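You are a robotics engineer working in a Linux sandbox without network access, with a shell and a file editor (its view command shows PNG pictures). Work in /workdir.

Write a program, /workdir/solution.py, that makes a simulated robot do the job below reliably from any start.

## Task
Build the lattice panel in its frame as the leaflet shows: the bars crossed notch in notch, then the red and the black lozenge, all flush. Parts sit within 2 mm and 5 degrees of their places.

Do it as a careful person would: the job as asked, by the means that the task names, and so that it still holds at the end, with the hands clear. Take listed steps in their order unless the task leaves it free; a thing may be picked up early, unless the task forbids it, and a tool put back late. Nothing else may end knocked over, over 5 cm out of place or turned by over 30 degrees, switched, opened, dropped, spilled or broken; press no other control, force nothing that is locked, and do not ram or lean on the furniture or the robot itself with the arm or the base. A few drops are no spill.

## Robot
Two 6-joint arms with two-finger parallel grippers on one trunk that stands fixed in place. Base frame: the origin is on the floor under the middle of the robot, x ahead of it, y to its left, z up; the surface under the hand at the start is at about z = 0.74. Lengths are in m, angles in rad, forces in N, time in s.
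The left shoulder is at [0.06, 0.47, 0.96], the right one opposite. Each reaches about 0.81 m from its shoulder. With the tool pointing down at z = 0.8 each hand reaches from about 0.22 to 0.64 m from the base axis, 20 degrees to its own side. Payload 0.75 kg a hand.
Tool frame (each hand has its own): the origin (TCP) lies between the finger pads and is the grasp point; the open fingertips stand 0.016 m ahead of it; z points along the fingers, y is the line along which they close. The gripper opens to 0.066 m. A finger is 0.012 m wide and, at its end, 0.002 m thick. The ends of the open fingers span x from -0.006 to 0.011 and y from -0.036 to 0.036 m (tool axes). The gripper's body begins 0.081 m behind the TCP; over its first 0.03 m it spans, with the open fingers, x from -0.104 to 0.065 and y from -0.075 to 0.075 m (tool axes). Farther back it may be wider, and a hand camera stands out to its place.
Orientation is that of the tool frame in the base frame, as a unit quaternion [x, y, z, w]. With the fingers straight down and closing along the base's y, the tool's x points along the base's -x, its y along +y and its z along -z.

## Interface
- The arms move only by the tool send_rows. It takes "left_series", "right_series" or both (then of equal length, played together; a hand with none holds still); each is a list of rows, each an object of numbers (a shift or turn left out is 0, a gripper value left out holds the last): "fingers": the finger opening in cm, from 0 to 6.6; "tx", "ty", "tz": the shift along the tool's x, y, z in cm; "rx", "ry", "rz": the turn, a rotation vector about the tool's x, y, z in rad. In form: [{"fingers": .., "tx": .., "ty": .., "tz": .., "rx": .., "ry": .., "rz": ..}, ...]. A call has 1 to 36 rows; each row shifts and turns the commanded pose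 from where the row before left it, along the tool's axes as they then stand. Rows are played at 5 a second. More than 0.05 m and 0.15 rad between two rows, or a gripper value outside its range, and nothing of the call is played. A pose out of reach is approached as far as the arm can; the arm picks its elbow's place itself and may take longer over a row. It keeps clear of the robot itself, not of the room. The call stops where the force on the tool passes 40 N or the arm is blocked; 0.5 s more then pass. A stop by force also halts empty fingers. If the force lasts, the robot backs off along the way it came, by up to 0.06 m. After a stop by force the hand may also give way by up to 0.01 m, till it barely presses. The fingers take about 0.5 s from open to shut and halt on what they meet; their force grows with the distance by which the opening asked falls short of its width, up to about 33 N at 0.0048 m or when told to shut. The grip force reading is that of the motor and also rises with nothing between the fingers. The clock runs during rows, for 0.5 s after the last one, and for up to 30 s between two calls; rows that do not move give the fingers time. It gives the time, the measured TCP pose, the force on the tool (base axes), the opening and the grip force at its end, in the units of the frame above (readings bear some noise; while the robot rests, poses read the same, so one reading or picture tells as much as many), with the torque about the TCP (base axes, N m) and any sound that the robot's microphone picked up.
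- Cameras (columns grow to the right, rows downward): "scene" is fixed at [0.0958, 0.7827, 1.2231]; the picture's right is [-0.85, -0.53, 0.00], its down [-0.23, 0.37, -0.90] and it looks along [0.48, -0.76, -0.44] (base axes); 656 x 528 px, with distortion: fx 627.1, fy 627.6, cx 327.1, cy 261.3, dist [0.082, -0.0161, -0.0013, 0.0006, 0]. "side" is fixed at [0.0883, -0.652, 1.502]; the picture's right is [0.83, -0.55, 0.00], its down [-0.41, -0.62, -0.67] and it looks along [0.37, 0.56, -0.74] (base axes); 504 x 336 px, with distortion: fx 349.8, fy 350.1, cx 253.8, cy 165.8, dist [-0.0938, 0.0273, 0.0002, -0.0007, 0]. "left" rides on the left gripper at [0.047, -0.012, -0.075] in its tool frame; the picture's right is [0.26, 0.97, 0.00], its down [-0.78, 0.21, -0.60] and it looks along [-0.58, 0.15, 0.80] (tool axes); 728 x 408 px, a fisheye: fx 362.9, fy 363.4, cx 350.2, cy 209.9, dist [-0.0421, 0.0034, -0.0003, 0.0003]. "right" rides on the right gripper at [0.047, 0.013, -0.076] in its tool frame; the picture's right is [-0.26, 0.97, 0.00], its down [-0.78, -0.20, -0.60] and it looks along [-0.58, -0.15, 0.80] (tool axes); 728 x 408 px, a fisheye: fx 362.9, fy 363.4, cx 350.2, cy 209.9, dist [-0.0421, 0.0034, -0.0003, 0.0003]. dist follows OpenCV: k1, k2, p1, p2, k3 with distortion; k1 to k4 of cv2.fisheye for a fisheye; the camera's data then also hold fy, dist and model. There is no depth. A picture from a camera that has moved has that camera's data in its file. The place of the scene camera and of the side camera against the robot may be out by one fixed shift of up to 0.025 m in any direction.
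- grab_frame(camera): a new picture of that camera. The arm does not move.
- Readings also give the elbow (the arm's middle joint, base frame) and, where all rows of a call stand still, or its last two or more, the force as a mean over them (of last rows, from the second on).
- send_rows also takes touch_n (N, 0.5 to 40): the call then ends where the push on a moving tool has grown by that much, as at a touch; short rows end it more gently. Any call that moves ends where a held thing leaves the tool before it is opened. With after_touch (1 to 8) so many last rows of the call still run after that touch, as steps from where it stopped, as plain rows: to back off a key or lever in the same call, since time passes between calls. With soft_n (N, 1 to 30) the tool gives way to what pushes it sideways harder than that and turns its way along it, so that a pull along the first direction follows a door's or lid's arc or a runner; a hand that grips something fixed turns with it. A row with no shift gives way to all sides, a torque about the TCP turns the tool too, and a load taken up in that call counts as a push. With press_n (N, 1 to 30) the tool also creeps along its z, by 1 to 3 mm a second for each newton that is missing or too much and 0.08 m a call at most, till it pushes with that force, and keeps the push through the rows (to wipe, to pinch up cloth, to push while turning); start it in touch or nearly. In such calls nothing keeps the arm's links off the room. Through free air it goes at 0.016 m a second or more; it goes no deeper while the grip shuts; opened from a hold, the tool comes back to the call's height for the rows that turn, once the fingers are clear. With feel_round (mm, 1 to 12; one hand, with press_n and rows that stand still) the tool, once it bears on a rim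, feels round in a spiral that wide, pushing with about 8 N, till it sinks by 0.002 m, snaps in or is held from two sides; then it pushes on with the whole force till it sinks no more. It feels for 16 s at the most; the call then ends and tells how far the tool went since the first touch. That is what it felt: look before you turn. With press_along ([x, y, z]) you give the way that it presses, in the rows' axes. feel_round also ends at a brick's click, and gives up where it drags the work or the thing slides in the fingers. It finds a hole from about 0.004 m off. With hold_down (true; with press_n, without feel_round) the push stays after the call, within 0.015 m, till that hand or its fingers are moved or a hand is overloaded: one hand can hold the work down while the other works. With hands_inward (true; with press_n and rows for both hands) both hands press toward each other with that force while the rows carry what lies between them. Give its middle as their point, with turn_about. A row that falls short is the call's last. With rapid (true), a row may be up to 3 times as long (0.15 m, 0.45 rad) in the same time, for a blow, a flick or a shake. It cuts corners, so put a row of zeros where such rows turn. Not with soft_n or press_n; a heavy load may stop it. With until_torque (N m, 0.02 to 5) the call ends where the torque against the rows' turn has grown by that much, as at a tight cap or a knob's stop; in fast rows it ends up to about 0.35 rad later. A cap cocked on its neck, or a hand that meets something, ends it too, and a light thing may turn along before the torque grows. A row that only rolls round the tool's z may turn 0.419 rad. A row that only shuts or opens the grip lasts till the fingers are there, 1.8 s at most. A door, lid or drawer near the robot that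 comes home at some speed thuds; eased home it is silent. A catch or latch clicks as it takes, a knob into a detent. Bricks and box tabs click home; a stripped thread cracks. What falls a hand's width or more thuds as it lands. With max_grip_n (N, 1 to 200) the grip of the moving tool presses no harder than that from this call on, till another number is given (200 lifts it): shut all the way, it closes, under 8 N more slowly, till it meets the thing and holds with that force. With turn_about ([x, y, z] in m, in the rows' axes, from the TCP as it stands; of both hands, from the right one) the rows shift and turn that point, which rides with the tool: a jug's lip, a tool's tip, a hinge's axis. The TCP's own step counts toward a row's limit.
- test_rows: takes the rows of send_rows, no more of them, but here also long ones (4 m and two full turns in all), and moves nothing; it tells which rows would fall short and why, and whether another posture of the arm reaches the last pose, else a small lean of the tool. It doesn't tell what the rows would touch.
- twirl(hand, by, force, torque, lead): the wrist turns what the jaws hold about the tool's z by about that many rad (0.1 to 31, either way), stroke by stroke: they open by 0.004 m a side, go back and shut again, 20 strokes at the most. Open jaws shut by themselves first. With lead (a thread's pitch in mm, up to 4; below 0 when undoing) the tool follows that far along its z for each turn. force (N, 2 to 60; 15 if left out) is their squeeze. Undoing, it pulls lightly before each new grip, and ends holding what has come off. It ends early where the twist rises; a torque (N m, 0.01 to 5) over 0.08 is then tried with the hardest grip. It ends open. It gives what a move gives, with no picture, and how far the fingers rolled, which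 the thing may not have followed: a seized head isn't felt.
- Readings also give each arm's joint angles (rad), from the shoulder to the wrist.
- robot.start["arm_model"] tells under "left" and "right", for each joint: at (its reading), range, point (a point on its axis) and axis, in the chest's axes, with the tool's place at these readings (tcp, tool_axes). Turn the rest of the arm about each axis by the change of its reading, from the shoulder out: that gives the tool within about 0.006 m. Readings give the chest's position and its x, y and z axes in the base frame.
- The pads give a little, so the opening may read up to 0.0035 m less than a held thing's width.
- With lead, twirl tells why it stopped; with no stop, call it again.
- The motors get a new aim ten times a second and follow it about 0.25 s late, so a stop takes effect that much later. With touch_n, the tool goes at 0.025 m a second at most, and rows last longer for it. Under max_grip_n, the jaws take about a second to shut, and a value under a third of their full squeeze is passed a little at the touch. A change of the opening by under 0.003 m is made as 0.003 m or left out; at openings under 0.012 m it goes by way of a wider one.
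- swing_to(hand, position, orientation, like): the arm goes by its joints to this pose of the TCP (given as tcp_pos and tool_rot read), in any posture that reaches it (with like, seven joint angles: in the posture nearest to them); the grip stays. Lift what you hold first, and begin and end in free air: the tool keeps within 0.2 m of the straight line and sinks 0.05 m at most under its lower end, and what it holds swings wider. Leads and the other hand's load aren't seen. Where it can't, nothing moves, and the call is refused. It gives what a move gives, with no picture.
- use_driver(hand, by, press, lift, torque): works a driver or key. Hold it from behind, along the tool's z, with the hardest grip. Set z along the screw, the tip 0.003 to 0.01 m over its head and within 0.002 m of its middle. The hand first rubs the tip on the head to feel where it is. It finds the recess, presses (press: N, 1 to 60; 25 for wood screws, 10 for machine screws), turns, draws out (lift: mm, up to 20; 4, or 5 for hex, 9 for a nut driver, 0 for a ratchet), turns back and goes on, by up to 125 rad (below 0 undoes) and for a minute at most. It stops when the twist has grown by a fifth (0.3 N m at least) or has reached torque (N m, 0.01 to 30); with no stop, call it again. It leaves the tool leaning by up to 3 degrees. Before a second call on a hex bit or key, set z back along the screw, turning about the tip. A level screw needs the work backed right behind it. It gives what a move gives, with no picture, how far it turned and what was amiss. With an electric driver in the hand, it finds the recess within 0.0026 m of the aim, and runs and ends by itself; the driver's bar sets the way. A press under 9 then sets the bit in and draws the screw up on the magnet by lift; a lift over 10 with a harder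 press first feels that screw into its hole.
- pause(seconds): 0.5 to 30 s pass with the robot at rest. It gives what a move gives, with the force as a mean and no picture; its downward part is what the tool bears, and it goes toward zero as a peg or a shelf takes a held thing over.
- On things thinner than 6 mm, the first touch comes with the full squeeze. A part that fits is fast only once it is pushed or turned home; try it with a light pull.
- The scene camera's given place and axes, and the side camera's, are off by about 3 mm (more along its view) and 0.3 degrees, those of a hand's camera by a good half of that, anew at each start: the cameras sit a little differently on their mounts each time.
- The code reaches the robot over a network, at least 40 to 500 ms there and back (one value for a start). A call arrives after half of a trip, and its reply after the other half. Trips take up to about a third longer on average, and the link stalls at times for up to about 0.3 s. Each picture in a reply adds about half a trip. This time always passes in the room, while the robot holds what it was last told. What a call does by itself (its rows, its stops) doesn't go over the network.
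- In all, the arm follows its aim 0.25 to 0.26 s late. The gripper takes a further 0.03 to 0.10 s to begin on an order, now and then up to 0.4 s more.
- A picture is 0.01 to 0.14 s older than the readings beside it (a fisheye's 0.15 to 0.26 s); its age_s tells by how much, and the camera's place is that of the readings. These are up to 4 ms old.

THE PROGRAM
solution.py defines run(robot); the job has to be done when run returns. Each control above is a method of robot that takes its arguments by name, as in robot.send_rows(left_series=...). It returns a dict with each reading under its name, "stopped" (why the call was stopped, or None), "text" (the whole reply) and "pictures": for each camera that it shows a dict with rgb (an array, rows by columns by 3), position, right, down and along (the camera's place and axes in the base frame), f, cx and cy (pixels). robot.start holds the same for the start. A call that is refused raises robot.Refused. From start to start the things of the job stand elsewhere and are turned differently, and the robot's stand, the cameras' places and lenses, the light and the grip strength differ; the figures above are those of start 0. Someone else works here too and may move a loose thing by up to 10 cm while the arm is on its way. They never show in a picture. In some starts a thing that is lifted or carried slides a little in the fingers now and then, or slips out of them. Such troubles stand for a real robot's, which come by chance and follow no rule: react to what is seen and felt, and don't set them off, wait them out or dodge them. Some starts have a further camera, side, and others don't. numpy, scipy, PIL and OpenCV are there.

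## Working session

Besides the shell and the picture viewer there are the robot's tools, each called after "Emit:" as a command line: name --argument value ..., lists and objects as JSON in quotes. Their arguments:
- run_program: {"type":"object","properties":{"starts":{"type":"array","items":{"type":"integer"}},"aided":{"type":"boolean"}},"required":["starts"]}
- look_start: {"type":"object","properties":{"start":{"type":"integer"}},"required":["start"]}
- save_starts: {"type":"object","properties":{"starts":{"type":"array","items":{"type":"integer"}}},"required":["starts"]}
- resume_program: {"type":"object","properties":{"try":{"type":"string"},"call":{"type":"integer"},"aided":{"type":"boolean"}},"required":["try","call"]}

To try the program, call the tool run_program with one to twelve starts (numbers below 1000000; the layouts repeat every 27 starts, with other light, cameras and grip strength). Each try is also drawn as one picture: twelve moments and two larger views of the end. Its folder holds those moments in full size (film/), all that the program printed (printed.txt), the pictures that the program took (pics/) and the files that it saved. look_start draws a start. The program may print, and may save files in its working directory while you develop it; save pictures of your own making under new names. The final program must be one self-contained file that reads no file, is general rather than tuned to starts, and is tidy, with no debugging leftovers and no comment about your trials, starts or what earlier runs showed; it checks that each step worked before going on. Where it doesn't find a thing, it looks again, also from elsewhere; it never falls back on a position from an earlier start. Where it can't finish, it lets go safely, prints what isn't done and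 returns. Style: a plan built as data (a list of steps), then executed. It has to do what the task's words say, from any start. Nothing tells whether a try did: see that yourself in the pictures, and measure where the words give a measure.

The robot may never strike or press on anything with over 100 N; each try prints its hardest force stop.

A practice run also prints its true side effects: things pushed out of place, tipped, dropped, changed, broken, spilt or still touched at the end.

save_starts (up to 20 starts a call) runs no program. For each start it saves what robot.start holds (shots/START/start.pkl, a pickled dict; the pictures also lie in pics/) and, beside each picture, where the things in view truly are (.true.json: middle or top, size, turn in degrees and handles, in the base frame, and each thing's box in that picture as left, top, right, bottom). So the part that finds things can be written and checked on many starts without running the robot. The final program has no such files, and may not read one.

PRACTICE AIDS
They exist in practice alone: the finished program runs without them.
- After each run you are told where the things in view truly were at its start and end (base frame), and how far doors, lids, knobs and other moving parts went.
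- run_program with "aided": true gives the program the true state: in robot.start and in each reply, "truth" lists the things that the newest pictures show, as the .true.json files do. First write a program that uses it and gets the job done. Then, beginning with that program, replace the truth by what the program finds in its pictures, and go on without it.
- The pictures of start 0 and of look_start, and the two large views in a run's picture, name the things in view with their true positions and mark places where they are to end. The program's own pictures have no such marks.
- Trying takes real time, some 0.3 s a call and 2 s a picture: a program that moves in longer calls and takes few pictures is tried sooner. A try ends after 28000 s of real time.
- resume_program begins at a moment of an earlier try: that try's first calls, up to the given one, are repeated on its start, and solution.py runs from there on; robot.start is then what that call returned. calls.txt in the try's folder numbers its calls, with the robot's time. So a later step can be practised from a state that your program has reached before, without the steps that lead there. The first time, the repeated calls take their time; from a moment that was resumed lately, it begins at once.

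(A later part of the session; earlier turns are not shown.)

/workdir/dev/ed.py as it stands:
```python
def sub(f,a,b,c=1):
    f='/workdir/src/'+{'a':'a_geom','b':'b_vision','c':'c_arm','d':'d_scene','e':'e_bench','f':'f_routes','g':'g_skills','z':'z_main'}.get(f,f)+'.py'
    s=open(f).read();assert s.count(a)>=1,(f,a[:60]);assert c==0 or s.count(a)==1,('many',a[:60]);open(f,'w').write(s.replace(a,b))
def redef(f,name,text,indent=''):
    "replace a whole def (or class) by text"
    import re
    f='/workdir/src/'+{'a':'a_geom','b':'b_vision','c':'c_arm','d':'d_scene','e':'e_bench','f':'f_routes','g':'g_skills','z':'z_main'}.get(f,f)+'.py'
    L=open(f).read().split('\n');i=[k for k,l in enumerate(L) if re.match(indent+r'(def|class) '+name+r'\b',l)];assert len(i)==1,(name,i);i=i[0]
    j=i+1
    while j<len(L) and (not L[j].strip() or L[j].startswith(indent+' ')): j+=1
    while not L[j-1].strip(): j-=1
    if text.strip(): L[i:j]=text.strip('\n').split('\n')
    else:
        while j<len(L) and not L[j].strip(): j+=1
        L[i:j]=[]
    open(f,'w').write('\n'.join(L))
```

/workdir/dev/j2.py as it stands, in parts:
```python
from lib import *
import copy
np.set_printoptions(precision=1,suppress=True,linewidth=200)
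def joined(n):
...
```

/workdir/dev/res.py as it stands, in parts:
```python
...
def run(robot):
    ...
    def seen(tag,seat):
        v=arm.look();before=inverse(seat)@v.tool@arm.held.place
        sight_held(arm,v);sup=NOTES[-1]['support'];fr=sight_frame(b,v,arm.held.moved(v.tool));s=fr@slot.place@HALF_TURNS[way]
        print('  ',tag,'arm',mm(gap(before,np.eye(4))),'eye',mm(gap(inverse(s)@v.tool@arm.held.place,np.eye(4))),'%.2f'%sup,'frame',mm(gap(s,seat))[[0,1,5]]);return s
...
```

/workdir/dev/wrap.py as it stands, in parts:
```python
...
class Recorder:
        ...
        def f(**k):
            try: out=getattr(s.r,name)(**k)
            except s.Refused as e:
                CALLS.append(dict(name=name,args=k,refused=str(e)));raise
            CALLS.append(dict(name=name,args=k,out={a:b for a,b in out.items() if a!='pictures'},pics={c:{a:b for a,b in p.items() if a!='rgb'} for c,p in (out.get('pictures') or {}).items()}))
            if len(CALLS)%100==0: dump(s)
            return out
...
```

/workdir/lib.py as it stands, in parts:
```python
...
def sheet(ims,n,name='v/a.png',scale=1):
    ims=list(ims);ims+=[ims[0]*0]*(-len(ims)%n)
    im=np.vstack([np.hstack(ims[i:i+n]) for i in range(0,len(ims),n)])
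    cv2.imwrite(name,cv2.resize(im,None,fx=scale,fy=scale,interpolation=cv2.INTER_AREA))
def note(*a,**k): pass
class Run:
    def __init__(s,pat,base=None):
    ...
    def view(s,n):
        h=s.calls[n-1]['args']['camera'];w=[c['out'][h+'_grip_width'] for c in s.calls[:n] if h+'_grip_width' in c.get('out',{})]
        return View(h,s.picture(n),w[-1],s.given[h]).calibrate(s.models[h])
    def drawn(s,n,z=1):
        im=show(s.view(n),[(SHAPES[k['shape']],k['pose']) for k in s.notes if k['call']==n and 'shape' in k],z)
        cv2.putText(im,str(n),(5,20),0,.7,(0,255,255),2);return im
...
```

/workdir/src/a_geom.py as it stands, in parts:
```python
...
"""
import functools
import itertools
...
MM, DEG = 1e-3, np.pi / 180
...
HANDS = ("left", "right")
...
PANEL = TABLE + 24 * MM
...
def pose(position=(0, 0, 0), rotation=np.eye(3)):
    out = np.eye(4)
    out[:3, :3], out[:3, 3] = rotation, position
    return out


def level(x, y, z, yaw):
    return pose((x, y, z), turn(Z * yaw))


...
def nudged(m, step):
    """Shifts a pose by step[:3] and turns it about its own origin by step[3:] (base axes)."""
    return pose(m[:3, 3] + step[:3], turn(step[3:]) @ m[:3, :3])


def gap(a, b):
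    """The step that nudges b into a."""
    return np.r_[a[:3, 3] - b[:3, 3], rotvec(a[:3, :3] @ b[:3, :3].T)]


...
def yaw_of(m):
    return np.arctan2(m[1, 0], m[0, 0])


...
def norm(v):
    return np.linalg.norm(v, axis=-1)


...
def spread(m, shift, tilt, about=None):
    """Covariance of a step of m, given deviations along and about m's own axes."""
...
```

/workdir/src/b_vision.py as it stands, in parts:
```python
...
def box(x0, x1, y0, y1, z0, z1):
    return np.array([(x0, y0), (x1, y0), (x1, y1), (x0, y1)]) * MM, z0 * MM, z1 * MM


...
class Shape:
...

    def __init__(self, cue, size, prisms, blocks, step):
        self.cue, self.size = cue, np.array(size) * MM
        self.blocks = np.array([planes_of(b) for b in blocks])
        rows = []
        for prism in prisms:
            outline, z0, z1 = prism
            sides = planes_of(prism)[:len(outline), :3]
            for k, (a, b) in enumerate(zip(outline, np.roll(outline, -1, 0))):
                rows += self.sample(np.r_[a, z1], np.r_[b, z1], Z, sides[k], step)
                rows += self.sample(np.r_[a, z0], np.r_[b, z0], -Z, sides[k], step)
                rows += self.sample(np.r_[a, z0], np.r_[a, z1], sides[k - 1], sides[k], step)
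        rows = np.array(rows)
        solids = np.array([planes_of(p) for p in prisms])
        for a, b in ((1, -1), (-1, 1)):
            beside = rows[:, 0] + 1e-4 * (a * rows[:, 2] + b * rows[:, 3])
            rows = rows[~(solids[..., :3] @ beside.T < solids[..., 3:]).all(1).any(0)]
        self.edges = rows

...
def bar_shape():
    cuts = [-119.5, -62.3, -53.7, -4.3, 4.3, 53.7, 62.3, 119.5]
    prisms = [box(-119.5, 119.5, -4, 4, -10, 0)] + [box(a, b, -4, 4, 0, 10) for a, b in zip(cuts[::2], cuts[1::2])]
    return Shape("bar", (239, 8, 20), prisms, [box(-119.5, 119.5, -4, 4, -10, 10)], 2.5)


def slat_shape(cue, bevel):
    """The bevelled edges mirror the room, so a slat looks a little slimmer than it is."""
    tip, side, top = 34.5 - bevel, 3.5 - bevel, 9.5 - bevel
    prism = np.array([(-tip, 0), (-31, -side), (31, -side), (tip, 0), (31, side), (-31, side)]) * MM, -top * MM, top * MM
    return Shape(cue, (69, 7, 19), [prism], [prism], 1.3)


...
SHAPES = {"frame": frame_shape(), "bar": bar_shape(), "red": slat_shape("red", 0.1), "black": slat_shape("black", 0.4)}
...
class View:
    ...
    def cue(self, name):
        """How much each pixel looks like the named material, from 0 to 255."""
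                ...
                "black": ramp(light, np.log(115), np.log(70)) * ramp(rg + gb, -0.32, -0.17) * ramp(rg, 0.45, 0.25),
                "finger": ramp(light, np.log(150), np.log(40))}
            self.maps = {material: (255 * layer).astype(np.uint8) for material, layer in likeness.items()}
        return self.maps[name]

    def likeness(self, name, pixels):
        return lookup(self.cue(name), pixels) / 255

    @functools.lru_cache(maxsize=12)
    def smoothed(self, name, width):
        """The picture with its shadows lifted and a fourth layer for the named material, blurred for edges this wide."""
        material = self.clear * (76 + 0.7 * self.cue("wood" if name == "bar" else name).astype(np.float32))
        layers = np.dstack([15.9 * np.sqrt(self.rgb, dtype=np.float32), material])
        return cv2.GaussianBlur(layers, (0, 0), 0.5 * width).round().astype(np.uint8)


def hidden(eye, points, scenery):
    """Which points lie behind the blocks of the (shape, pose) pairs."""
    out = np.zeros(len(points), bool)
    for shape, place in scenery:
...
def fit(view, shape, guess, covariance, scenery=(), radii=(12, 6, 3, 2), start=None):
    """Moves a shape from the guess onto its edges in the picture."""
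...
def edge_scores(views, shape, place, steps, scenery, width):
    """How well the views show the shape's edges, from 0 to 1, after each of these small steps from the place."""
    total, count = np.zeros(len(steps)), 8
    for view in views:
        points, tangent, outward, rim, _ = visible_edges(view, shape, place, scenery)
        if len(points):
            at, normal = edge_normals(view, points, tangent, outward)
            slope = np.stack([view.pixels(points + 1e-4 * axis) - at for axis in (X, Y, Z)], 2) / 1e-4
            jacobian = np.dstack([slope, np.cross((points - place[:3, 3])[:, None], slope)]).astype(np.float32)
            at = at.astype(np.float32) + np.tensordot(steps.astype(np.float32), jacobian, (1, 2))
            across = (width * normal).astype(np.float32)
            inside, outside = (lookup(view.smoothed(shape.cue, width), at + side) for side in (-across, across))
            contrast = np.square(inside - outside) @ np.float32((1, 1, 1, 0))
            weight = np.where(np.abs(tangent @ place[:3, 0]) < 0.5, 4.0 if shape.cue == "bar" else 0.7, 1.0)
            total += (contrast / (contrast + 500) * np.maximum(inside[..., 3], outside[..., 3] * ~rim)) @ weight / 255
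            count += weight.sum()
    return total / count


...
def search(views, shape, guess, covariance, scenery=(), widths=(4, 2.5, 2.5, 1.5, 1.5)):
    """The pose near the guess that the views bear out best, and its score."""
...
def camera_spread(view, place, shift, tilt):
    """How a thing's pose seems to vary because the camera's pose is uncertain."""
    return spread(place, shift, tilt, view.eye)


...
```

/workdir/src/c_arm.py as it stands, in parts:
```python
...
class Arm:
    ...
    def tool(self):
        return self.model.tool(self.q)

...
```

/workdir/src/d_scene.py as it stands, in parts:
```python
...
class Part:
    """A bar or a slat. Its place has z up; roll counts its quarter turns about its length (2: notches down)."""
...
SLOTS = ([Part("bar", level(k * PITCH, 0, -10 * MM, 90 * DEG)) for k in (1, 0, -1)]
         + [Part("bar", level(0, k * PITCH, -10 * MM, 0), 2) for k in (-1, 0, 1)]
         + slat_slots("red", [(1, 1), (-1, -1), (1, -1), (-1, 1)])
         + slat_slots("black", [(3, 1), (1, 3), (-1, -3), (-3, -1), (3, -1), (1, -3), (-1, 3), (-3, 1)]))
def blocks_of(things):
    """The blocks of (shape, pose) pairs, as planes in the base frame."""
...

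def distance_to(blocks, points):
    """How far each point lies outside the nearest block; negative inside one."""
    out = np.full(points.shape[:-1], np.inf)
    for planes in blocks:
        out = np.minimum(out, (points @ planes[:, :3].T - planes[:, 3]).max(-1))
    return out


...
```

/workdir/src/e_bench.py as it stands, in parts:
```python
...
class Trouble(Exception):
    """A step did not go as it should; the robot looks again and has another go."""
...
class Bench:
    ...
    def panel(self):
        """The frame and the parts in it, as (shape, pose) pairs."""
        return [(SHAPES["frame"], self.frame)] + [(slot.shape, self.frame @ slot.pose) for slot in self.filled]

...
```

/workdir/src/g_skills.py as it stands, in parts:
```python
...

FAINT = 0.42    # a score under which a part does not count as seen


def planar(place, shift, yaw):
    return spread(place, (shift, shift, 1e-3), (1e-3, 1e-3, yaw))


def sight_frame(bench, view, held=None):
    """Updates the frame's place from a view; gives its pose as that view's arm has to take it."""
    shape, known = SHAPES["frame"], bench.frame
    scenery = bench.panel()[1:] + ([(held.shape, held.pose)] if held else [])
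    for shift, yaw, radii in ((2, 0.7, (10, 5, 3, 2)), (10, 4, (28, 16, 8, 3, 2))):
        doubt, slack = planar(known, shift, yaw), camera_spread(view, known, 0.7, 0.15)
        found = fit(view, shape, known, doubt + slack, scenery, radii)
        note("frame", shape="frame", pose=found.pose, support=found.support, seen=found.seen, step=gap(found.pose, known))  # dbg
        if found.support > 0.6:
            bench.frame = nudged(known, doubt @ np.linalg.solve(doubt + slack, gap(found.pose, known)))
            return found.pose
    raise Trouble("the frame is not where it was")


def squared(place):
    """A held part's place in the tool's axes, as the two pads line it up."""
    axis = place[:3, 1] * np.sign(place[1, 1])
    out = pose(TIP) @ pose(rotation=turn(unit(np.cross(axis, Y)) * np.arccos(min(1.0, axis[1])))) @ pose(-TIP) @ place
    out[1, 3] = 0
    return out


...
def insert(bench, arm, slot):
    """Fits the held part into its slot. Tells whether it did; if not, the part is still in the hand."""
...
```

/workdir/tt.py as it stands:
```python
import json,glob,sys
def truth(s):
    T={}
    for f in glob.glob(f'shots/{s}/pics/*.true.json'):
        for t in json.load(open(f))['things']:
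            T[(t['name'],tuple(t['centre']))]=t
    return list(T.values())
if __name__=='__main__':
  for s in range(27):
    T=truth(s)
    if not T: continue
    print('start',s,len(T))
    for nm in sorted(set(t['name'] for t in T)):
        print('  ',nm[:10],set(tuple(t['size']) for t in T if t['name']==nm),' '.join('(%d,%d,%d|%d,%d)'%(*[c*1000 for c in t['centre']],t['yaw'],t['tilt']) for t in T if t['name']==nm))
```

```bash
cd /workdir && cat > dev/t1.py <<'E'
from lib import *
R=Run('021_start3','020_start3')
for n in R.notes:
    if n['tag']=='held' and n['call']<45: 
        T=[t for t in R.calls[n['call']-1]['out'].get('truth',[]) if 'bar' in t['name'] and t['centre'][2]>.757]
        print(n['call'],(n['pose'][:3,3]/MM).round(1),(R.view(n['call']).tool[:3,3]/MM).round(1),[(t['centre'],t['tilt']) for t in T])
sheet([R.drawn(n,2) for n in (23,)]+[R.drawn(n,2) for n in (31,)],1)
E
./r dev/t1.py
```

```text
4 [388.2  68.3 823.9] [375.2  68.  837.4] [([0.385, 0.069, 0.825], 179)]
7 [390.8  67.  767.5] [377.8  66.8 781.5] [([0.388, 0.068, 0.768], 177)]
9 [391.9  65.9 766.3] [378.7  65.6 780.6] [([0.389, 0.067, 0.767], 177)]
12 [390.9  66.8 825. ] [377.5  66.5 839.5] [([0.388, 0.068, 0.827], 178)]
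15 [390.2  66.3 769.2] [376.6  65.9 783.6] [([0.387, 0.068, 0.771], 178)]
17 [391.4  65.7 766. ] [377.5  65.4 780.6] [([0.388, 0.067, 0.768], 177)]
20 [391.4  66.5 825.4] [377.3  66.  840. ] [([0.388, 0.068, 0.827], 178)]
23 [391.7  65.8 768.9] [377.4  65.2 783.5] [([0.389, 0.067, 0.771], 178)]
25 [393.4  65.8 766.1] [378.7  65.2 780.6] [([0.39, 0.067, 0.767], 177)]
28 [399.7  67.3 825. ] [384.7  66.7 839.3] [([0.396, 0.069, 0.827], 178)]
31 [400.4  66.5 767.7] [385.3  65.9 781.6] [([0.397, 0.068, 0.769], 179)]
33 [399.3  66.7 759.7] [384.2  66.1 773.3] [([0.396, 0.068, 0.761], 180)]
36 [399.4  66.1 824.8] [384.3  65.8 837.7] [([0.396, 0.067, 0.826], 179)]
39 [399.1  67.3 768.2] [383.9  67.  781.1] [([0.396, 0.069, 0.769], 180)]
41 [399.5  66.5 760.5] [384.5  66.1 773.7] [([0.397, 0.068, 0.762], 179)]
44 [399.4  66.  825.2] [384.2  65.6 837.9] [([0.396, 0.067, 0.826], 179)]
```

View /workdir/v/a.png

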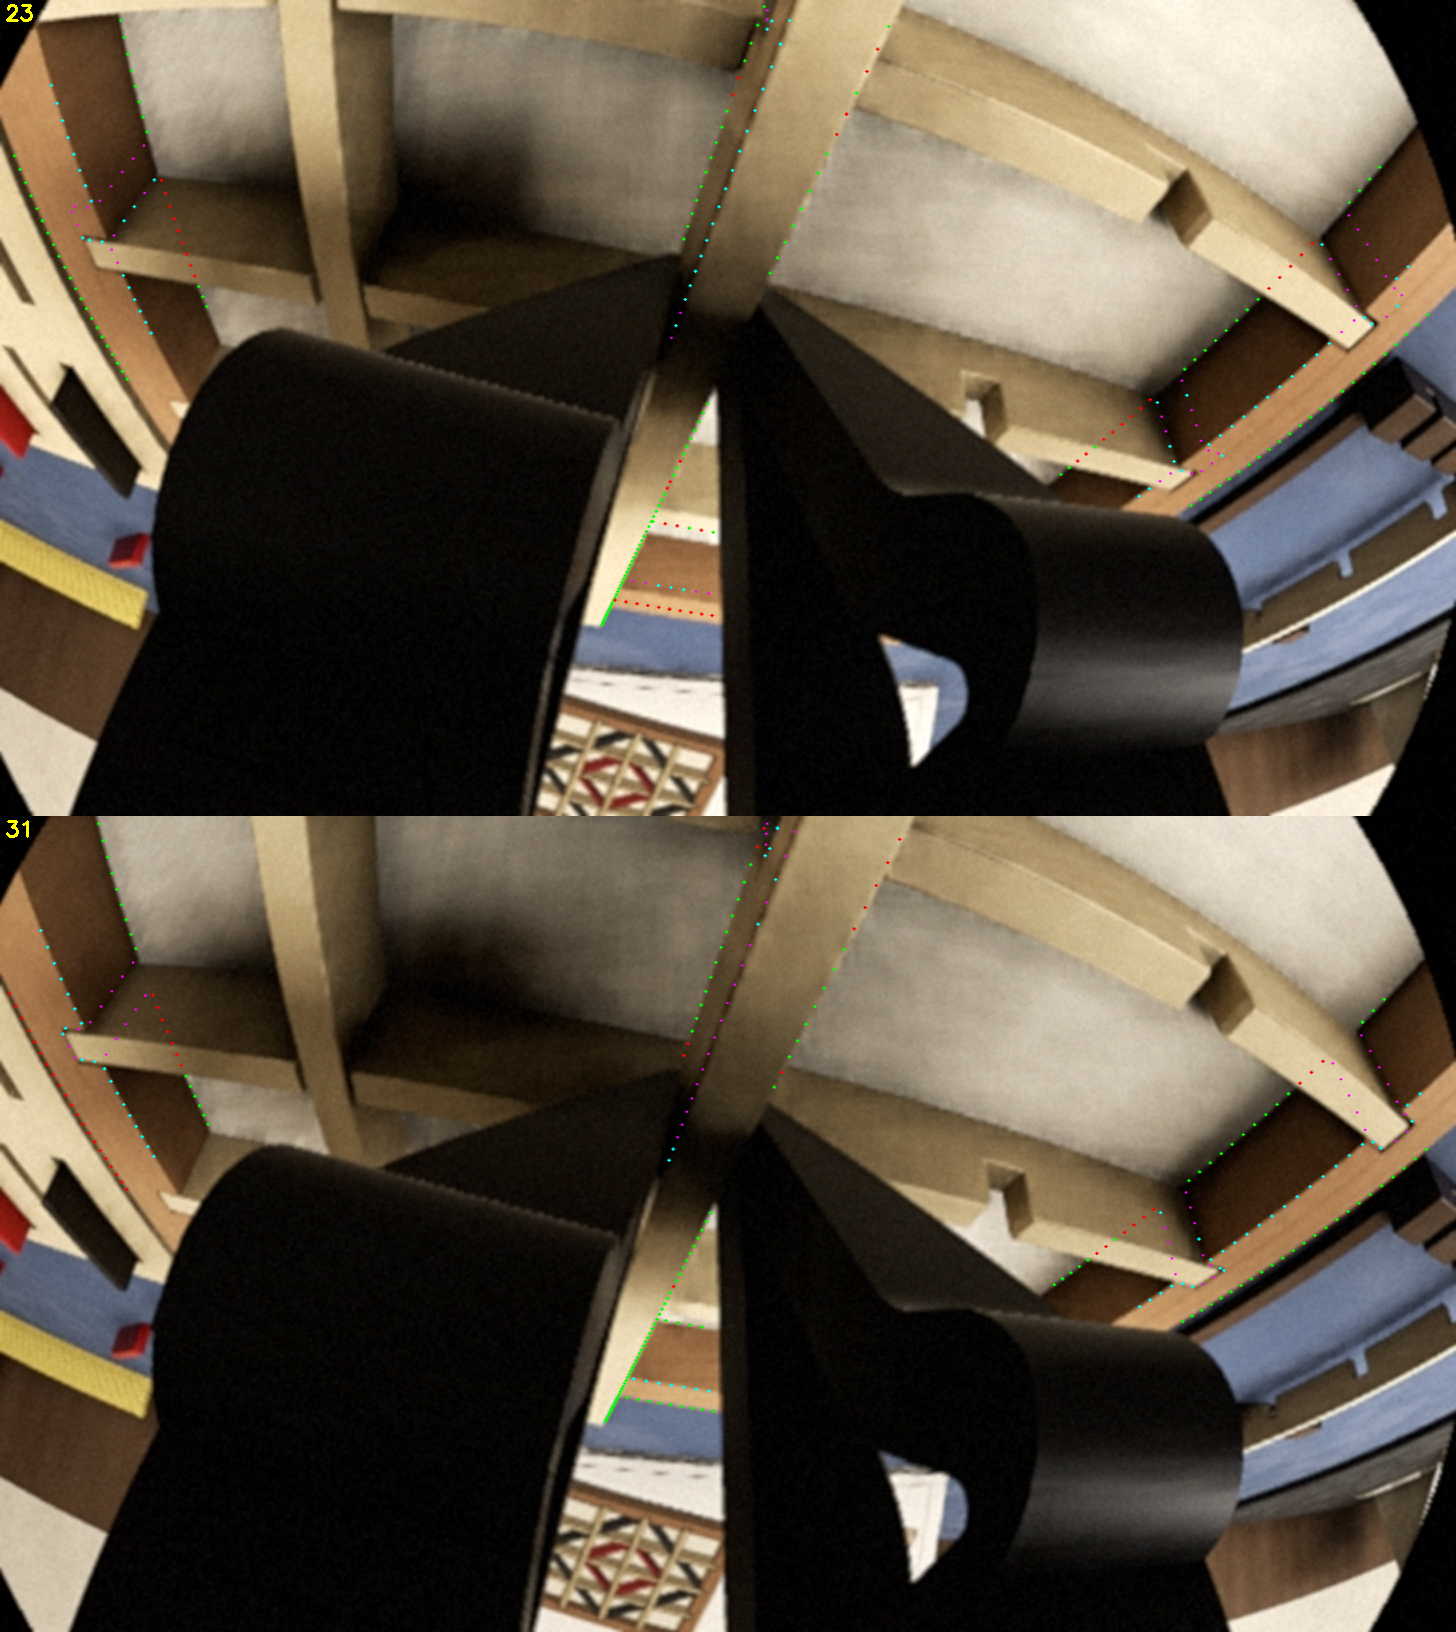

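```bash
cd /workdir && cat > dev/e.py <<'E'
import sys;sys.path.insert(0,'dev')
from ed import *
sub('a','import functools','import copy\nimport functools')
sub('b','''    def __init__(self, cue, size, prisms, blocks, step):
        self.cue, self.size = cue, np.array(size) * MM''','''    def __init__(self, cue, size, prisms, blocks, step, cross_weight=1.0):
        self.cue, self.size = cue, np.array(size) * MM
        self.cross_weight = cross_weight    # how much edges across its length count''')
sub('b','''[box(-119.5, 119.5, -4, 4, -10, 10)], 2.5)''','''[box(-119.5, 119.5, -4, 4, -10, 10)], 2.5, 4.0)''')
sub('b','''[prism], [prism], 1.3)''','''[prism], [prism], 1.3, 0.7)''')
sub('b','''4.0 if shape.cue == "bar" else 0.7, 1.0)''','''shape.cross_weight, 1.0)''')
sub('b','''self.cue("wood" if name == "bar" else name)''','''self.cue("wood" if name in ("bar", "frame") else name)''')
sub('d','''def distance_to(''','''@functools.lru_cache
def frame_with(bars):
    """The shape of the frame with bars in these slots."""
    shape = copy.copy(SHAPES["frame"])
    edges = [slot.shape.edges[::2] @ slot.pose[:3, :3].T + np.outer((1, 0, 0, 0), slot.pose[:3, 3]) for slot in bars]
    shape.edges = np.concatenate([shape.edges] + edges)
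    shape.blocks = np.concatenate([shape.blocks, blocks_of([(slot.shape, slot.pose) for slot in bars])])
    return shape


def distance_to(''')
redef('g','sight_frame','''
def sight_frame(bench, view, held=None):
    """Updates the frame's place from a view; gives its pose as that view's arm has to take it."""
    known, slack = bench.frame, camera_spread(view, bench.frame, 0.7, 0.15)
    shape = frame_with(tuple(slot for slot in bench.filled if slot.kind == "bar"))
    scenery = bench.panel()[1:] + ([(held.shape, held.pose)] if held else [])
    beside = [thing for thing in scenery if thing[0] is not SHAPES["bar"]] + scenery[-1:] * bool(held)
    best, found = 0, known
    for doubt, radii in ((planar(known, 2, 0.7), (10, 5, 3, 2)), (planar(known, 10, 4), (28, 16, 8, 3, 2))):
        rough = fit(view, SHAPES["frame"], known, doubt + slack, scenery, radii).pose
        for shift in ((1.5, 1.5), (8, 1), (1, 8)):
            if best < PLAIN:
                place, score = search([view], shape, rough, planar(rough, shift, 0.3) + slack, beside)
                best, found = max((best, found), (score, place), key=lambda option: option[0])
    note("frame", shape="frame", pose=found, support=best, step=gap(found, known))  # dbg
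    if best < FAINT:
        raise Trouble("the frame is not where it was")
    found = fit(view, shape, found, planar(found, 0.5, 0.15) + slack / 4, beside, (3, 2)).pose
    bench.frame = level(*found[:2, 3], PANEL, yaw_of(found))
    return found
''')
redef('g','planar','''
def planar(place, shift, yaw):
    return spread(place, np.r_[np.ones(2) * shift, 1e-3], (1e-3, 1e-3, yaw))
''')
sub('g','''FAINT = 0.42    # a score under which a part does not count as seen''','''FAINT, PLAIN = 0.42, 0.68   # scores under which a thing does not count as seen, and over which it surely does''')
E
python3 dev/e.py; cat > dev/j3.py <<'E'
from lib import *
import lib
np.set_printoptions(precision=1,suppress=True,linewidth=200)
LOG=[];lib.note=lambda tag,**k:LOG.append(k)
def job(d):
    R=Run(d);N=R.notes;b=Bench({});out=[];done=set();cur=0
    for i,n in enumerate(N):
        if n['tag']=='step' and n['text'].startswith('fit'):
            w=n['text'].split();cur={'lower':0,'upper':3,'red':6,'black':10}[w[1]]+int(w[-1])-1
        if n['tag']=='step' and n['text'].startswith('put the'): cur=18
        if n['tag']!='frame' or n['call'] in done: continue
        done.add(n['call']);v=R.view(n['call']);old=[k for k in N if k['tag']=='frame' and k['call']==n['call']][-1]
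        known=nudged(n['pose'],-n['step']);b.frame=level(*known[:2,3],PANEL,yaw_of(known));b.filled=SLOTS[:cur]
        hd=[k for k in N if k['tag']=='held' and k['call']==n['call']];held=None
        if hd:
            held=Part(hd[0]['shape'],hd[0]['guess'],hd[0]['roll'])
            if hd[0]['support']>.55: held.pose=hd[0]['pose']
        t=time.time()
        try: p=sight_frame(b,v,held)
        except Trouble: p=LOG[-1]['pose']
        g=gap(p,old['pose']);g2=gap(p,LOG[-1]['pose'])
        out.append((n['call'],cur,held is not None,LOG[-1]['support'],*g[:3]/MM,g[5]/DEG,time.time()-t,*g2[:2]/MM))
    return d,np.array(out)
import multiprocessing as mp
for d,o in mp.Pool(3).map(job,[os.path.basename(d) for d in sorted(glob.glob('runs/'+sys.argv[1])) if len(Run(os.path.basename(d)).notes)>200]):
    print(d[5:],len(o),'score pct',(np.percentile(o[:,3],[0,10,50,100])*100).round(),'mad',np.median(abs(o[:,4:8]),0)*10,np.median(abs(o[:,9:]),0)*10,'t %.1f'%o[:,8].mean(),' '.join('%d/%d%s:s%.0f(%.0f,%.0f)'%(r[0],r[1],'h'*int(r[2]),r[3]*100,r[4],r[5]) for r in o if r[3]<.6 or norm(r[4:6])>1.5))
E
nproc; ./r dev/j3.py '020*'
```

```text
2
tart1 48 score pct [72. 74. 78. 87.] mad [1.6 1.  0.8 0.2] [1.2 0.8] t 0.6 
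tart13 68 score pct [61. 77. 80. 84.] mad [3.4 1.7 0.5 0.4] [1.2 1.1] t 0.7 120/3h:s81(-5,-0) 133/3h:s80(-15,-1) 150/3h:s77(-13,-1) 160/3h:s77(-12,-1) 170/3h:s78(-11,-1) 197/3h:s77(-20,-2) 207/3h:s77(-20,-2) 221/3h:s77(-24,-3) 250/3h:s75(-25,-3) 419/4h:s81(-9,-1) 443/4h:s79(-8,-2) 453/4h:s80(-8,-2) 463/4h:s80(-8,-2) 487/4h:s80(-8,-2) 497/4h:s80(-8,-2) 507/4h:s80(-8,-2)
tart15 52 score pct [73. 75. 80. 88.] mad [1.5 1.5 0.7 0.6] [1.  1.4] t 0.7 477/18:s81(1,1) 567/18:s81(2,1) 612/18:s80(1,1)
tart19 49 score pct [67. 73. 80. 87.] mad [1.5 1.2 0.7 0.4] [1.1 0.9] t 0.6 359/12:s77(-3,1)
tart20 43 score pct [74. 77. 81. 89.] mad [0.8 0.9 0.7 0.3] [1.1 0.6] t 0.6 
tart22 40 score pct [74. 77. 81. 86.] mad [1.2 0.5 0.6 0.3] [0.9 1.2] t 0.6 
tart3 36 score pct [62. 72. 77. 89.] mad [2.7 0.7 0.5 0.4] [0.9 0.8] t 0.7 253/4h:s80(10,0) 263/4h:s78(10,0) 275/4h:s78(9,0) 301/4h:s80(9,0) 314/4h:s79(9,0)
tart6 45 score pct [74. 76. 82. 85.] mad [1.5 0.8 0.5 0.3] [1.  0.9] t 0.6 117/3h:s75(-9,-0) 127/3h:s76(-8,-0) 154/3h:s74(-10,-0)
tart8 44 score pct [77. 78. 82. 89.] mad [1.6 1.6 0.8 0.4] [1.1 1. ] t 0.5 
```

```bash
cd /workdir && cat > dev/e.py <<'E'
import sys;sys.path.insert(0,'dev')
from ed import *
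redef('g','sight_frame','''
def sight_frame(bench, view, held=None):
    """Updates the frame's place from a view; gives its pose as that view's arm has to take it."""
    known, slack = bench.frame, camera_spread(view, bench.frame, 0.7, 0.15)
    shape = frame_with(tuple(slot for slot in bench.filled if slot.kind == "bar"))
    in_hand = [(held.shape, held.pose)] if held else []
    best, found = 0, known
    for doubt, radii in ((planar(known, 2, 0.7), (10, 5, 3, 2)), (planar(known, 10, 4), (28, 16, 8, 3, 2))):
        rough = fit(view, SHAPES["frame"], known, doubt + slack, bench.panel()[1:] + in_hand, radii).pose
        for shift in ((1.5, 1.5), (8, 1), (1, 8)):      # the rails alone may leave one direction open
            if best < PLAIN:
                place, score = search([view], shape, rough, planar(rough, shift, 0.3) + slack, in_hand)
                best, found = max((best, found), (score, place), key=lambda option: option[0])
    note("frame", shape="frame", pose=found, support=best, step=gap(found, known))  # dbg
    if best < FAIR:
        raise Trouble("the frame is not where it was")
    found = fit(view, shape, found, planar(found, 0.5, 0.15) + slack / 4, in_hand, (3, 2)).pose
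    bench.frame = level(*found[:2, 3], PANEL, yaw_of(found))
    return found
''')
sub('g','''FAINT, PLAIN = 0.42, 0.68   # scores under which a thing does not count as seen, and over which it surely does''','''FAINT, FAIR, PLAIN = 0.42, 0.53, 0.68   # scores for how well a picture shows a thing in a pose''')
E
python3 dev/e.py; ./r dev/l1.py 020_start6 453 530 -f | cut -c1-170 | head -42; ./r dev/l1.py 020_start8 183 206 -f | cut -c1-170 | tail -16; cat > dev/t1.py <<'E'
from lib import *
R=Run('020_start6');S=Run('020_start8')
sheet([R.drawn(n) for n in R.shots if 453<n<459 or 499<n<503 or 520<n<526]+[S.drawn(n) for n in S.shots if 198<n<206],2)
E
./r dev/t1.py
```

```text
453 0s frame sup 0.91 seen 0.25 [-1.2  0.1  0.2  0.   0.   0.2]
453 0s slot sup [75. 71. 70.] seen 0.00 ends [ 0.3 -0.3]
453 0s step == fit black slat 8
453 0s pick right black (691 -371 749|120) tip [ 1.   0.  -2.5] lean -10 cost 3.7 open 22
454 914s follow right n=28 miss [ 0.6 -0.1  1.1  0.1 -0.1  0.3] w=66.0 F=[0.1 0.1 1. ](663 -355 814|117)
455 0s loose sup 0.61 score 0.86 [-2.8  0.4  0.2 -0.1 -0.  -1.2] (0, 0)
456 917s follow right n=4 miss [-1.   1.2  0.5  0.   0.1  0.3] w=21.8 F=[-7.4 -0.8  1.3](684 -371 778|116)
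457 919s follow right n=5 miss [ 1.2 -0.3  1.  -0.1  0.2 -0.2] w=21.8 F=[-6.2 -1.4  1.5](686 -373 763|116)
457 919s reach [-0.9 -0.9  1.   0.2 -0.  -0.2]
458 920s trouble == the right hand has no proper hold of the black slat
462 927s follow right n=9 miss [ 0.7  0.6  1.   0.2 -0.  -0. ] w=14.9 F=[-1.  -0.3 -2.5](692 -372 820|115)
464 932s follow right n=15 miss [ 0.6  1.6 -0.   0.3  0.   0.3] w=14.9 F=[2.2 0.3 1.1](250 -418 1059|-179)
465 933s follow left n=2 miss [ 1.2 -0.5  0.8  0.   0.2 -0.1] w=66.0 F=[-2.6  0.3 -2. ](255 423 1060|179)
467 936s follow left n=6 miss [ 0.6 -0.7  1.4  0.   0.2 -0.2] w=66.0 F=[-2.9  0.3 -1.2](404 442 1061|179)
469 938s follow left n=5 miss [ 0.1 -0.  -0.1  0.   0.  -0.1] w=66.0 F=[-3.9  1.  -1. ](534 423 1039|179)
471 941s follow left n=9 miss [-0.  -0.5 -0.3 -0.1 -0.  -0. ] w=66.0 F=[-4.5  3.9 -2.5](474 163 1049|179)
473 943s follow left n=4 miss [-0.1 -0.8 -0.9  0.1  0.  -0.2] w=66.0 F=[ 4.4 -4.7  0.9](374 122 1059|179)
475 945s follow left n=5 miss [ 1.7 -1.2  0.1  0.1  0.2 -0. ] w=66.0 F=[ 1.7 -5.6  1.5](245 142 1060|179)
477 948s follow left n=9 miss [ 0.8 -0.5  1.1 -0.2  0.3 -0.2] w=66.0 F=[ 2.1 -1.6  0.4](250 419 1061|179)
478 950s follow right n=3 miss [-0.1  1.5 -1.6 -0.   0.   0.3] w=66.0 F=[-2.  -2.  -2.8](254 -374 1058|-179)
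480 953s follow right n=6 miss [-0.1  0.9 -1.1  0.1  0.1  0.2] w=66.0 F=[-3.3 -0.1 -1.9](404 -395 1058|-179)
482 955s follow right n=5 miss [-0.4  0.7 -0.9 -0.2  0.   0.1] w=66.0 F=[-3.9 -0.6 -0.7](533 -375 1039|-179)
484 958s follow right n=9 miss [-1.2  1.6 -0.7  0.1 -0.2  0.1] w=66.0 F=[-6.  -4.6 -3.5](473 -114 1049|-179)
486 960s follow right n=4 miss [-0.9  1.   1.   0.2 -0.4  0.3] w=66.0 F=[5.8 7.5 2.3](373 -75 1061|-179)
488 963s follow right n=6 miss [-0.2 -0.1 -0.6  0.2 -0.   0.1] w=66.0 F=[2.3 5.5 2.4](243 -96 1059|-179)
490 967s follow right n=10 miss [-0.1  1.3 -1.   0.1  0.   0. ] w=66.0 F=[1.7 0.6 0.3](249 -418 1058|-179)
491 970s follow left n=12 miss [-0.2 -1.2  0.2  0.3  0.  -0.1] w=66.0 F=[-2.7  4.5 -0.6](338 45 970|179)
493 973s follow left n=10 miss [-0.6 -1.7  0.   0.2  0.   0.1] w=66.0 F=[ 2.9 -4.5 -0.8](337 115 930|135)
494 0s frame sup 0.98 seen 0.47 [ 1.1 -0.8  0.1  0.  -0.  -0.1]
495 977s follow left n=11 miss [ 0.3 -2.4  1.8 -0.1  0.1 -0.4] w=66.0 F=[ 1.5 -0.3 -1.6](250 417 1061|179)
496 980s follow right n=13 miss [-1.5  1.2 -0.5 -0.1  0.2 -0. ] w=66.0 F=[-1.9 -4.3 -1. ](337 -12 969|179)
498 984s follow right n=10 miss [-0.9  1.9  0.1  0.  -0.  -0.1] w=66.0 F=[ 3.5  5.  -0.7](338 -81 930|-135)
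499 0s frame sup 0.99 seen 0.46 [-0.1 -0.   0.3  0.  -0.   0. ]
499 0s stock bla1(697 -367 743|117)
499 0s step == fit black slat 8
500 992s follow right n=14 miss [ 0.2  0.5  0.3  0.1  0.1 -0.1] w=66.0 F=[-6.6 -0.5  1.2](658 -377 811|-165)
501 0s loose sup 0.76 score 0.76 [ 0.3 -0.4 -0.4  0.2 -0.   0.6] (1, 1)
501 0s slide {'shift': array([0., 0., 0.]), 'place': array([[-0.5, -0.9, -0. ,  0.7],
       [ 0.9, -0.5, -0. , -0.4],
       [ 0. , -0. ,  1. ,  0.7],
       [ 0. ,  0. ,  0. ,  1. ]])}
502 994s follow right n=5 miss [ 0.3  0.2 -0.4 -0.2 -0.   0. ] w=0.0 F=[-7.9 -1.   0.3](695 -368 773|-164)
192 0s held sup 0.89 tries [89. 89.] [-0.4 -0.2 -0.1  0.   0.4  0.1]
192 0s set_down right(290 -48 773|89)
193 406s follow right n=14 miss [-0.  -2.4 -1.5 -0.2 -0.1  0. ] w=5.9 F=[-3.1 -4.   1.1](289 -47 817|-90)
194 0s held sup 0.90 tries [90. 90.] [-0.  -0.2 -0.2  0.1 -0.4 -0.1]
195 408s follow right n=3 miss [ 1.5 -0.4  0.3  0.2 -0.1 -0.1] w=5.9 F=[-2.  -3.6  2. ](291 -45 790|-90)
196 409s follow right n=3 miss [ 2.   0.1  0.8  0.2 -0.1  0. ] w=5.9 F=[0.6 0.5 1.9](291 -45 784|-90)
198 412s left [ 0.1 -2.1 -0.6 -0.2 -0.2  0.2]
199 414s follow right n=4 miss [ 0.2 -0.4 -0.3 -0.1  0.   0.2] w=20.7 F=[ 0.   0.  -3.2](292 -46 800|-90)
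199 414s pick left red (292 -48 773|89) tip [ 1. -0. -5.] lean 0 cost 0.1 open 22
200 419s follow right n=17 miss [-1.   0.7 -2.2 -0.   0.1  0.3] w=20.7 F=[-0.3 -0.2 -2.4](249 -419 1057|-179)
201 423s follow left n=16 miss [-0.5  1.5  0.1  0.1  0.2  0.3] w=65.9 F=[-2.9  6.4 -0.2](291 -29 840|89)
202 0s loose sup 0.75 score 0.93 [-2.1 -4.9 -0.1 -0.1  0.1 -0.3] (0, 0)
203 425s follow left n=4 miss [-0.6  1.   1.6  0.2 -0.   0.3] w=21.8 F=[-3.8  9.   0.8](289 -54 801|89)
204 427s follow left n=5 miss [-1.   1.1 -0.4  0.4  0.   0.3] w=21.8 F=[-0.3  0.1  1.6](289 -54 783|89)
204 427s reach [ 1.1  1.1 -0.4  0.1 -0.4  0.3]
205 429s trouble == the left hand has no proper hold of the red slat
```

View /workdir/v/a.png

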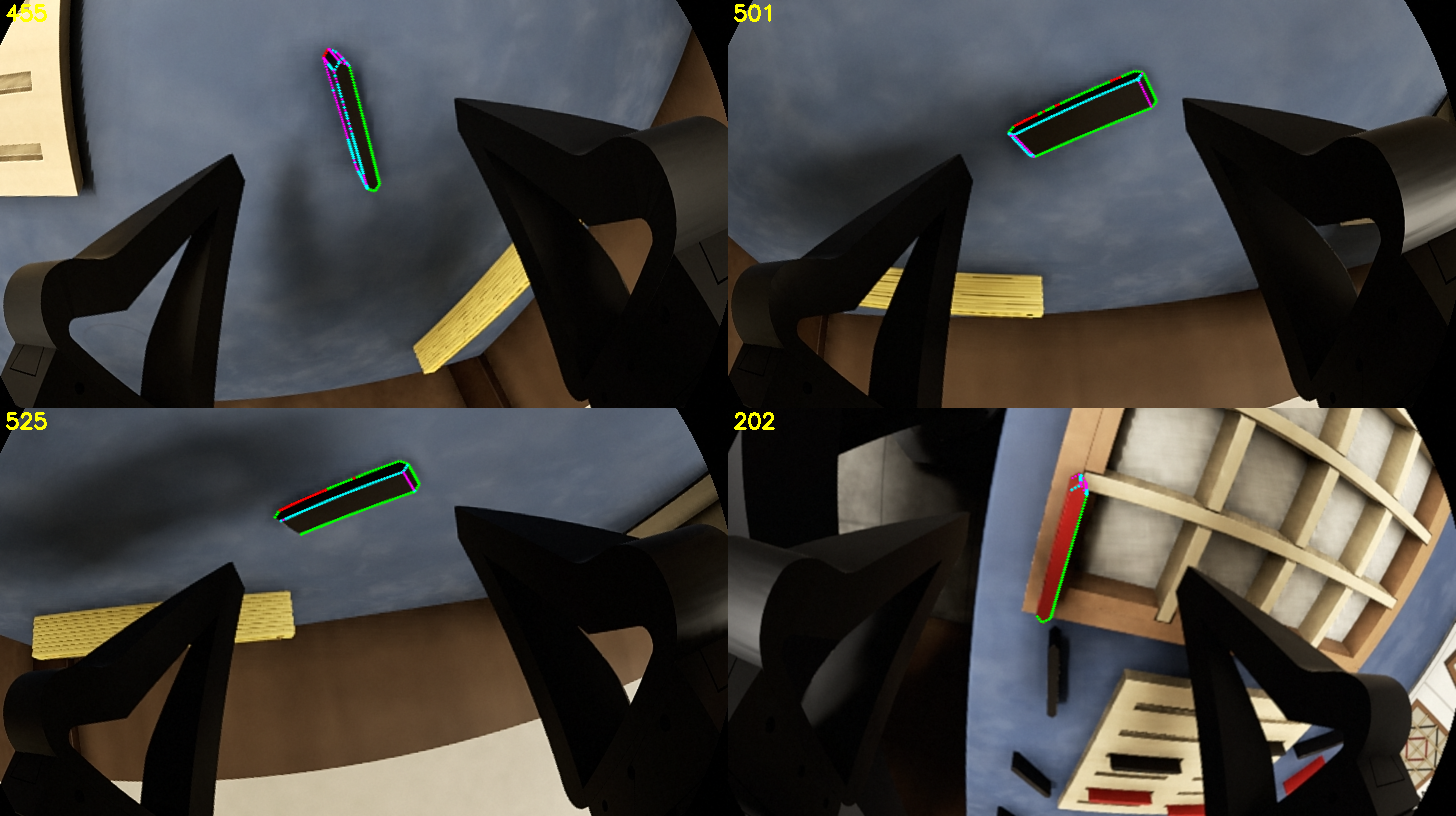

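```bash
cd /workdir && cat > dev/t1.py <<'E'
from lib import *
for d,a,h in (('020_start6',457,'right'),('020_start8',204,'left')):
    R=Run(d)
    for k in range(a,a+5):
        c=R.calls[k-1];o=c['out'];print(k,c['name'],o['clock'],o[h+'_grip_width'],o[h+'_grip_force'],o[h+'_tcp_pos'],o['stopped'],[r.get('fingers') for r in c['args'].get(h+'_series',[])])
W=[]
for d in sorted(glob.glob('runs/020_*')):
    R=Run(os.path.basename(d))
    for i,c in enumerate(R.calls):
        for h in HANDS:
            s=c['args'].get(h+'_series',[])
            if len(s)==3 and s[-1]=={'fingers':0}: W.append((c['out'][h+'_grip_width']*1e3,c['out'][h+'_grip_force'],c['out']['clock']-[k['out']['clock'] for k in R.calls[:i] if 'clock' in k.get('out',{})][-1]))
W=np.array(W);print(len(W),np.percentile(W,[0,2,10,50,90,100],0).T)
E
./r dev/t1.py; ./r dev/l1.py 020_start6 500 530 | grep -A1 slide | grep -o "shift.*'place"|head -3
```

```text
457 send_rows 919.0 0.0218 0.1 [0.6889, -0.3719, 0.7656] None [None, None, None, None, None, None]
458 send_rows 920.5 0.0 20.8 [0.6938, -0.3714, 0.7768] None [None, None, 0]
459 send_rows 921.9 0.0 20.7 [0.6937, -0.3714, 0.7765] None []
460 send_rows 923.5 0.0149 0.0 [0.6936, -0.3711, 0.7768] None [None, None, 1.5]
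461 swing_to 924.5 0.0149 0.1 [0.6938, -0.3711, 0.7771] None []
204 send_rows 427.8 0.0218 0.0 [0.2874, -0.0582, 0.7859] None [None, None, None, None, None, None]
205 send_rows 429.5 0.0199 32.4 [0.2872, -0.0573, 0.7834] None [None, None, 0]
206 send_rows 431.4 0.0277 0.0 [0.287, -0.0561, 0.7832] None [None, None, 2.79]
207 send_rows 432.9 0.0277 0.1 [0.287, -0.0562, 0.7836] None []
208 send_rows 435.7 0.0277 0.0 [0.2873, -0.0559, 0.8292] None [None, None, None, None, None, None, None, None, None, None]
236 [[ 0.    0.    5.7   6.    7.3  19.9 ]
 [17.2  20.67 21.1  29.35 33.2  34.  ]
 [ 1.3   1.4   1.4   1.5   1.7   2.  ]]
shift': array([0., 0., 0.]), 'place
shift': array([0., 0., 0.]), 'place
shift': array([0., 0., 0.]), 'place
```

```bash
cd /workdir && cat > dev/t1.py <<'E'
from lib import *
np.set_printoptions(precision=1,suppress=True,linewidth=200)
W=[]
for d in sorted(glob.glob('runs/020_*')):
    R=Run(os.path.basename(d))
    for i,c in enumerate(R.calls):
        for h in HANDS:
            s=c['args'].get(h+'_series',[])
            if len(s)==3 and s[-1]=={'fingers':0}:
                p=[k['out'] for k in R.calls[:i] if 'clock' in k.get('out',{}) and h+'_tcp_pos' in k['out']][-1];o=c['out']
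                dz=(np.array(o[h+'_tcp_pos'])-p[h+'_tcp_pos'])/MM;W.append(dz)
                if norm(dz)>3: print(d[9:],i+1,h,dz,np.array(p[h+'_joint angles'])*1000,(np.array(o[h+'_joint angles'])-p[h+'_joint angles'])*1000,[s[0][k].__round__(2) for k in('tx','ty','tz')],p[h+'_wrist_force'],o[h+'_wrist_force'])
print(np.percentile(W,[0,5,50,95,100],0).T)
E
./r dev/t1.py
```

```text
start1 484 right [2.  0.  2.3] [ 368.  810.    0. 1344. -195.  623.  496.] [ 0.  0.  0. -7.  0.  5. -2.] [-0.95, 0.0, -0.88] [0.9, 0.4, 1.2] [0.9, 1.4, 0.4]
start13 568 left [ 2.  -1.3  3. ] [ 668. 1052.    0.  881.    5.  955. -508.] [  0.   0.   0. -10.   2.   3.  -3.] [-0.2, 0.29, -0.73] [-5.3, 4.7, 1.5] [0.9, -1.8, 0.0]
start15 436 right [-0.1 -4.1 13.7] [1232.  670.    0. 1515.   63.  688. -360.] [  0. -28.   0.  -4. -11.  50.   7.] [-1.21, -0.46, -3.02] [-0.4, 1.0, 1.4] [0.0, -0.3, -3.0]
start15 482 right [-2.6 -5.3 28.9] [1234.  639.    0. 1517.   58.  721. -353.] [  3. -61.   0.  -6. -13.  84.  14.] [-0.95, 0.05, -4.28] [-0.9, -3.1, 1.7] [-0.3, 0.3, -2.5]
start15 527 right [-3.5 -3.8 26.8] [1234.  646.    0. 1515.   58.  721. -353.] [  5. -54.   0. -11.  -9.  84.  18.] [-0.88, 0.07, -4.0] [-1.2, -3.9, 0.8] [0.0, -0.7, -2.1]
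start15 572 right [-0.5 -5.5 24.9] [1234.  648.    0. 1517.   66.  709. -358.] [  0. -53.   0.  -7. -12.  78.  11.] [-0.89, -0.13, -3.92] [-1.4, -2.7, 1.0] [0.2, -0.4, -3.1]
start15 617 right [-0.8 -4.8 24.7] [1234.  649.    0. 1511.   52.  709. -340.] [  0. -49.   0.  -8. -10.  78.   7.] [-0.9, -0.11, -3.8] [-1.5, -3.7, 1.8] [0.7, -0.5, -1.9]
start15 626 right [-0.6 -2.7 21.1] [1234.  663.    0. 1504.   56.  703. -347.] [  0. -38.   0. -15.  -7.  74.   7.] [-1.51, -0.26, -3.59] [0.5, 0.0, 1.4] [1.5, 2.7, -2.2]
start19 365 right [2.9 0.8 3.7] [  79. 1054.    0.  843.  -51. 1229. 1452.] [  0.   0.   0. -12.   4.   3.   0.] [0.16, 0.09, 0.52] [8.2, 0.5, -0.6] [-5.2, -0.5, -1.0]
start19 402 right [2.1 0.6 4.2] [ 215. 1148.    0.  754. -175.  665.  668.] [  1.   0.   0. -12.   0.   3.   6.] [0.6, -0.02, 0.64] [0.7, 0.0, -0.9] [-4.5, -1.6, 1.7]
start19 456 right [ 3.1 -0.5  2.7] [ 106. 1037.    0.  883.    7. 1141. -719.] [ 0.  0.  0. -9. -4. -1.  2.] [-0.09, 0.16, 0.64] [-0.1, 0.2, -1.2] [-5.3, -1.3, 0.7]
start19 475 right [1.9 1.8 4.3] [ 375. 1173.    0.  754. -246.  510.  278.] [  0.   0.   0. -12.  16.   5. -14.] [0.58, 0.25, 0.6] [4.3, 2.3, -1.9] [-6.0, -2.1, 0.9]
start22 243 right [1.6 0.7 4.2] [ 532. 1203.    0.  674.  419.  817. -841.] [  0.   0.   0. -16.  -7.  10.   3.] [-0.53, -0.35, -0.66] [-6.8, -3.9, 2.4] [-4.7, -3.6, 0.1]
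start22 524 right [ 0.5 -3.   0.2] [ 503.  497.    0. 2011. -229.  494.  674.] [ -9.   0.   0.   0.   9.   5. -14.] [-0.07, -0.21, -0.61] [-8.6, -4.1, 14.0] [-0.6, 0.0, -0.5]
start6 458 right [ 4.9  0.5 11.2] [ 175. 1082.    0.  801.  -79.  965. 1292.] [  0.  -3.   0. -28.   4.  19.   0.] [-0.05, 0.5, -0.82] [-6.2, -1.4, 1.5] [-1.4, -0.4, 1.2]
[[-3.5 -0.8  0.   1.1  4.9]
 [-5.5 -0.8  0.   0.8  1.8]
 [-2.7 -0.8  0.1  2.8 28.9]]
```

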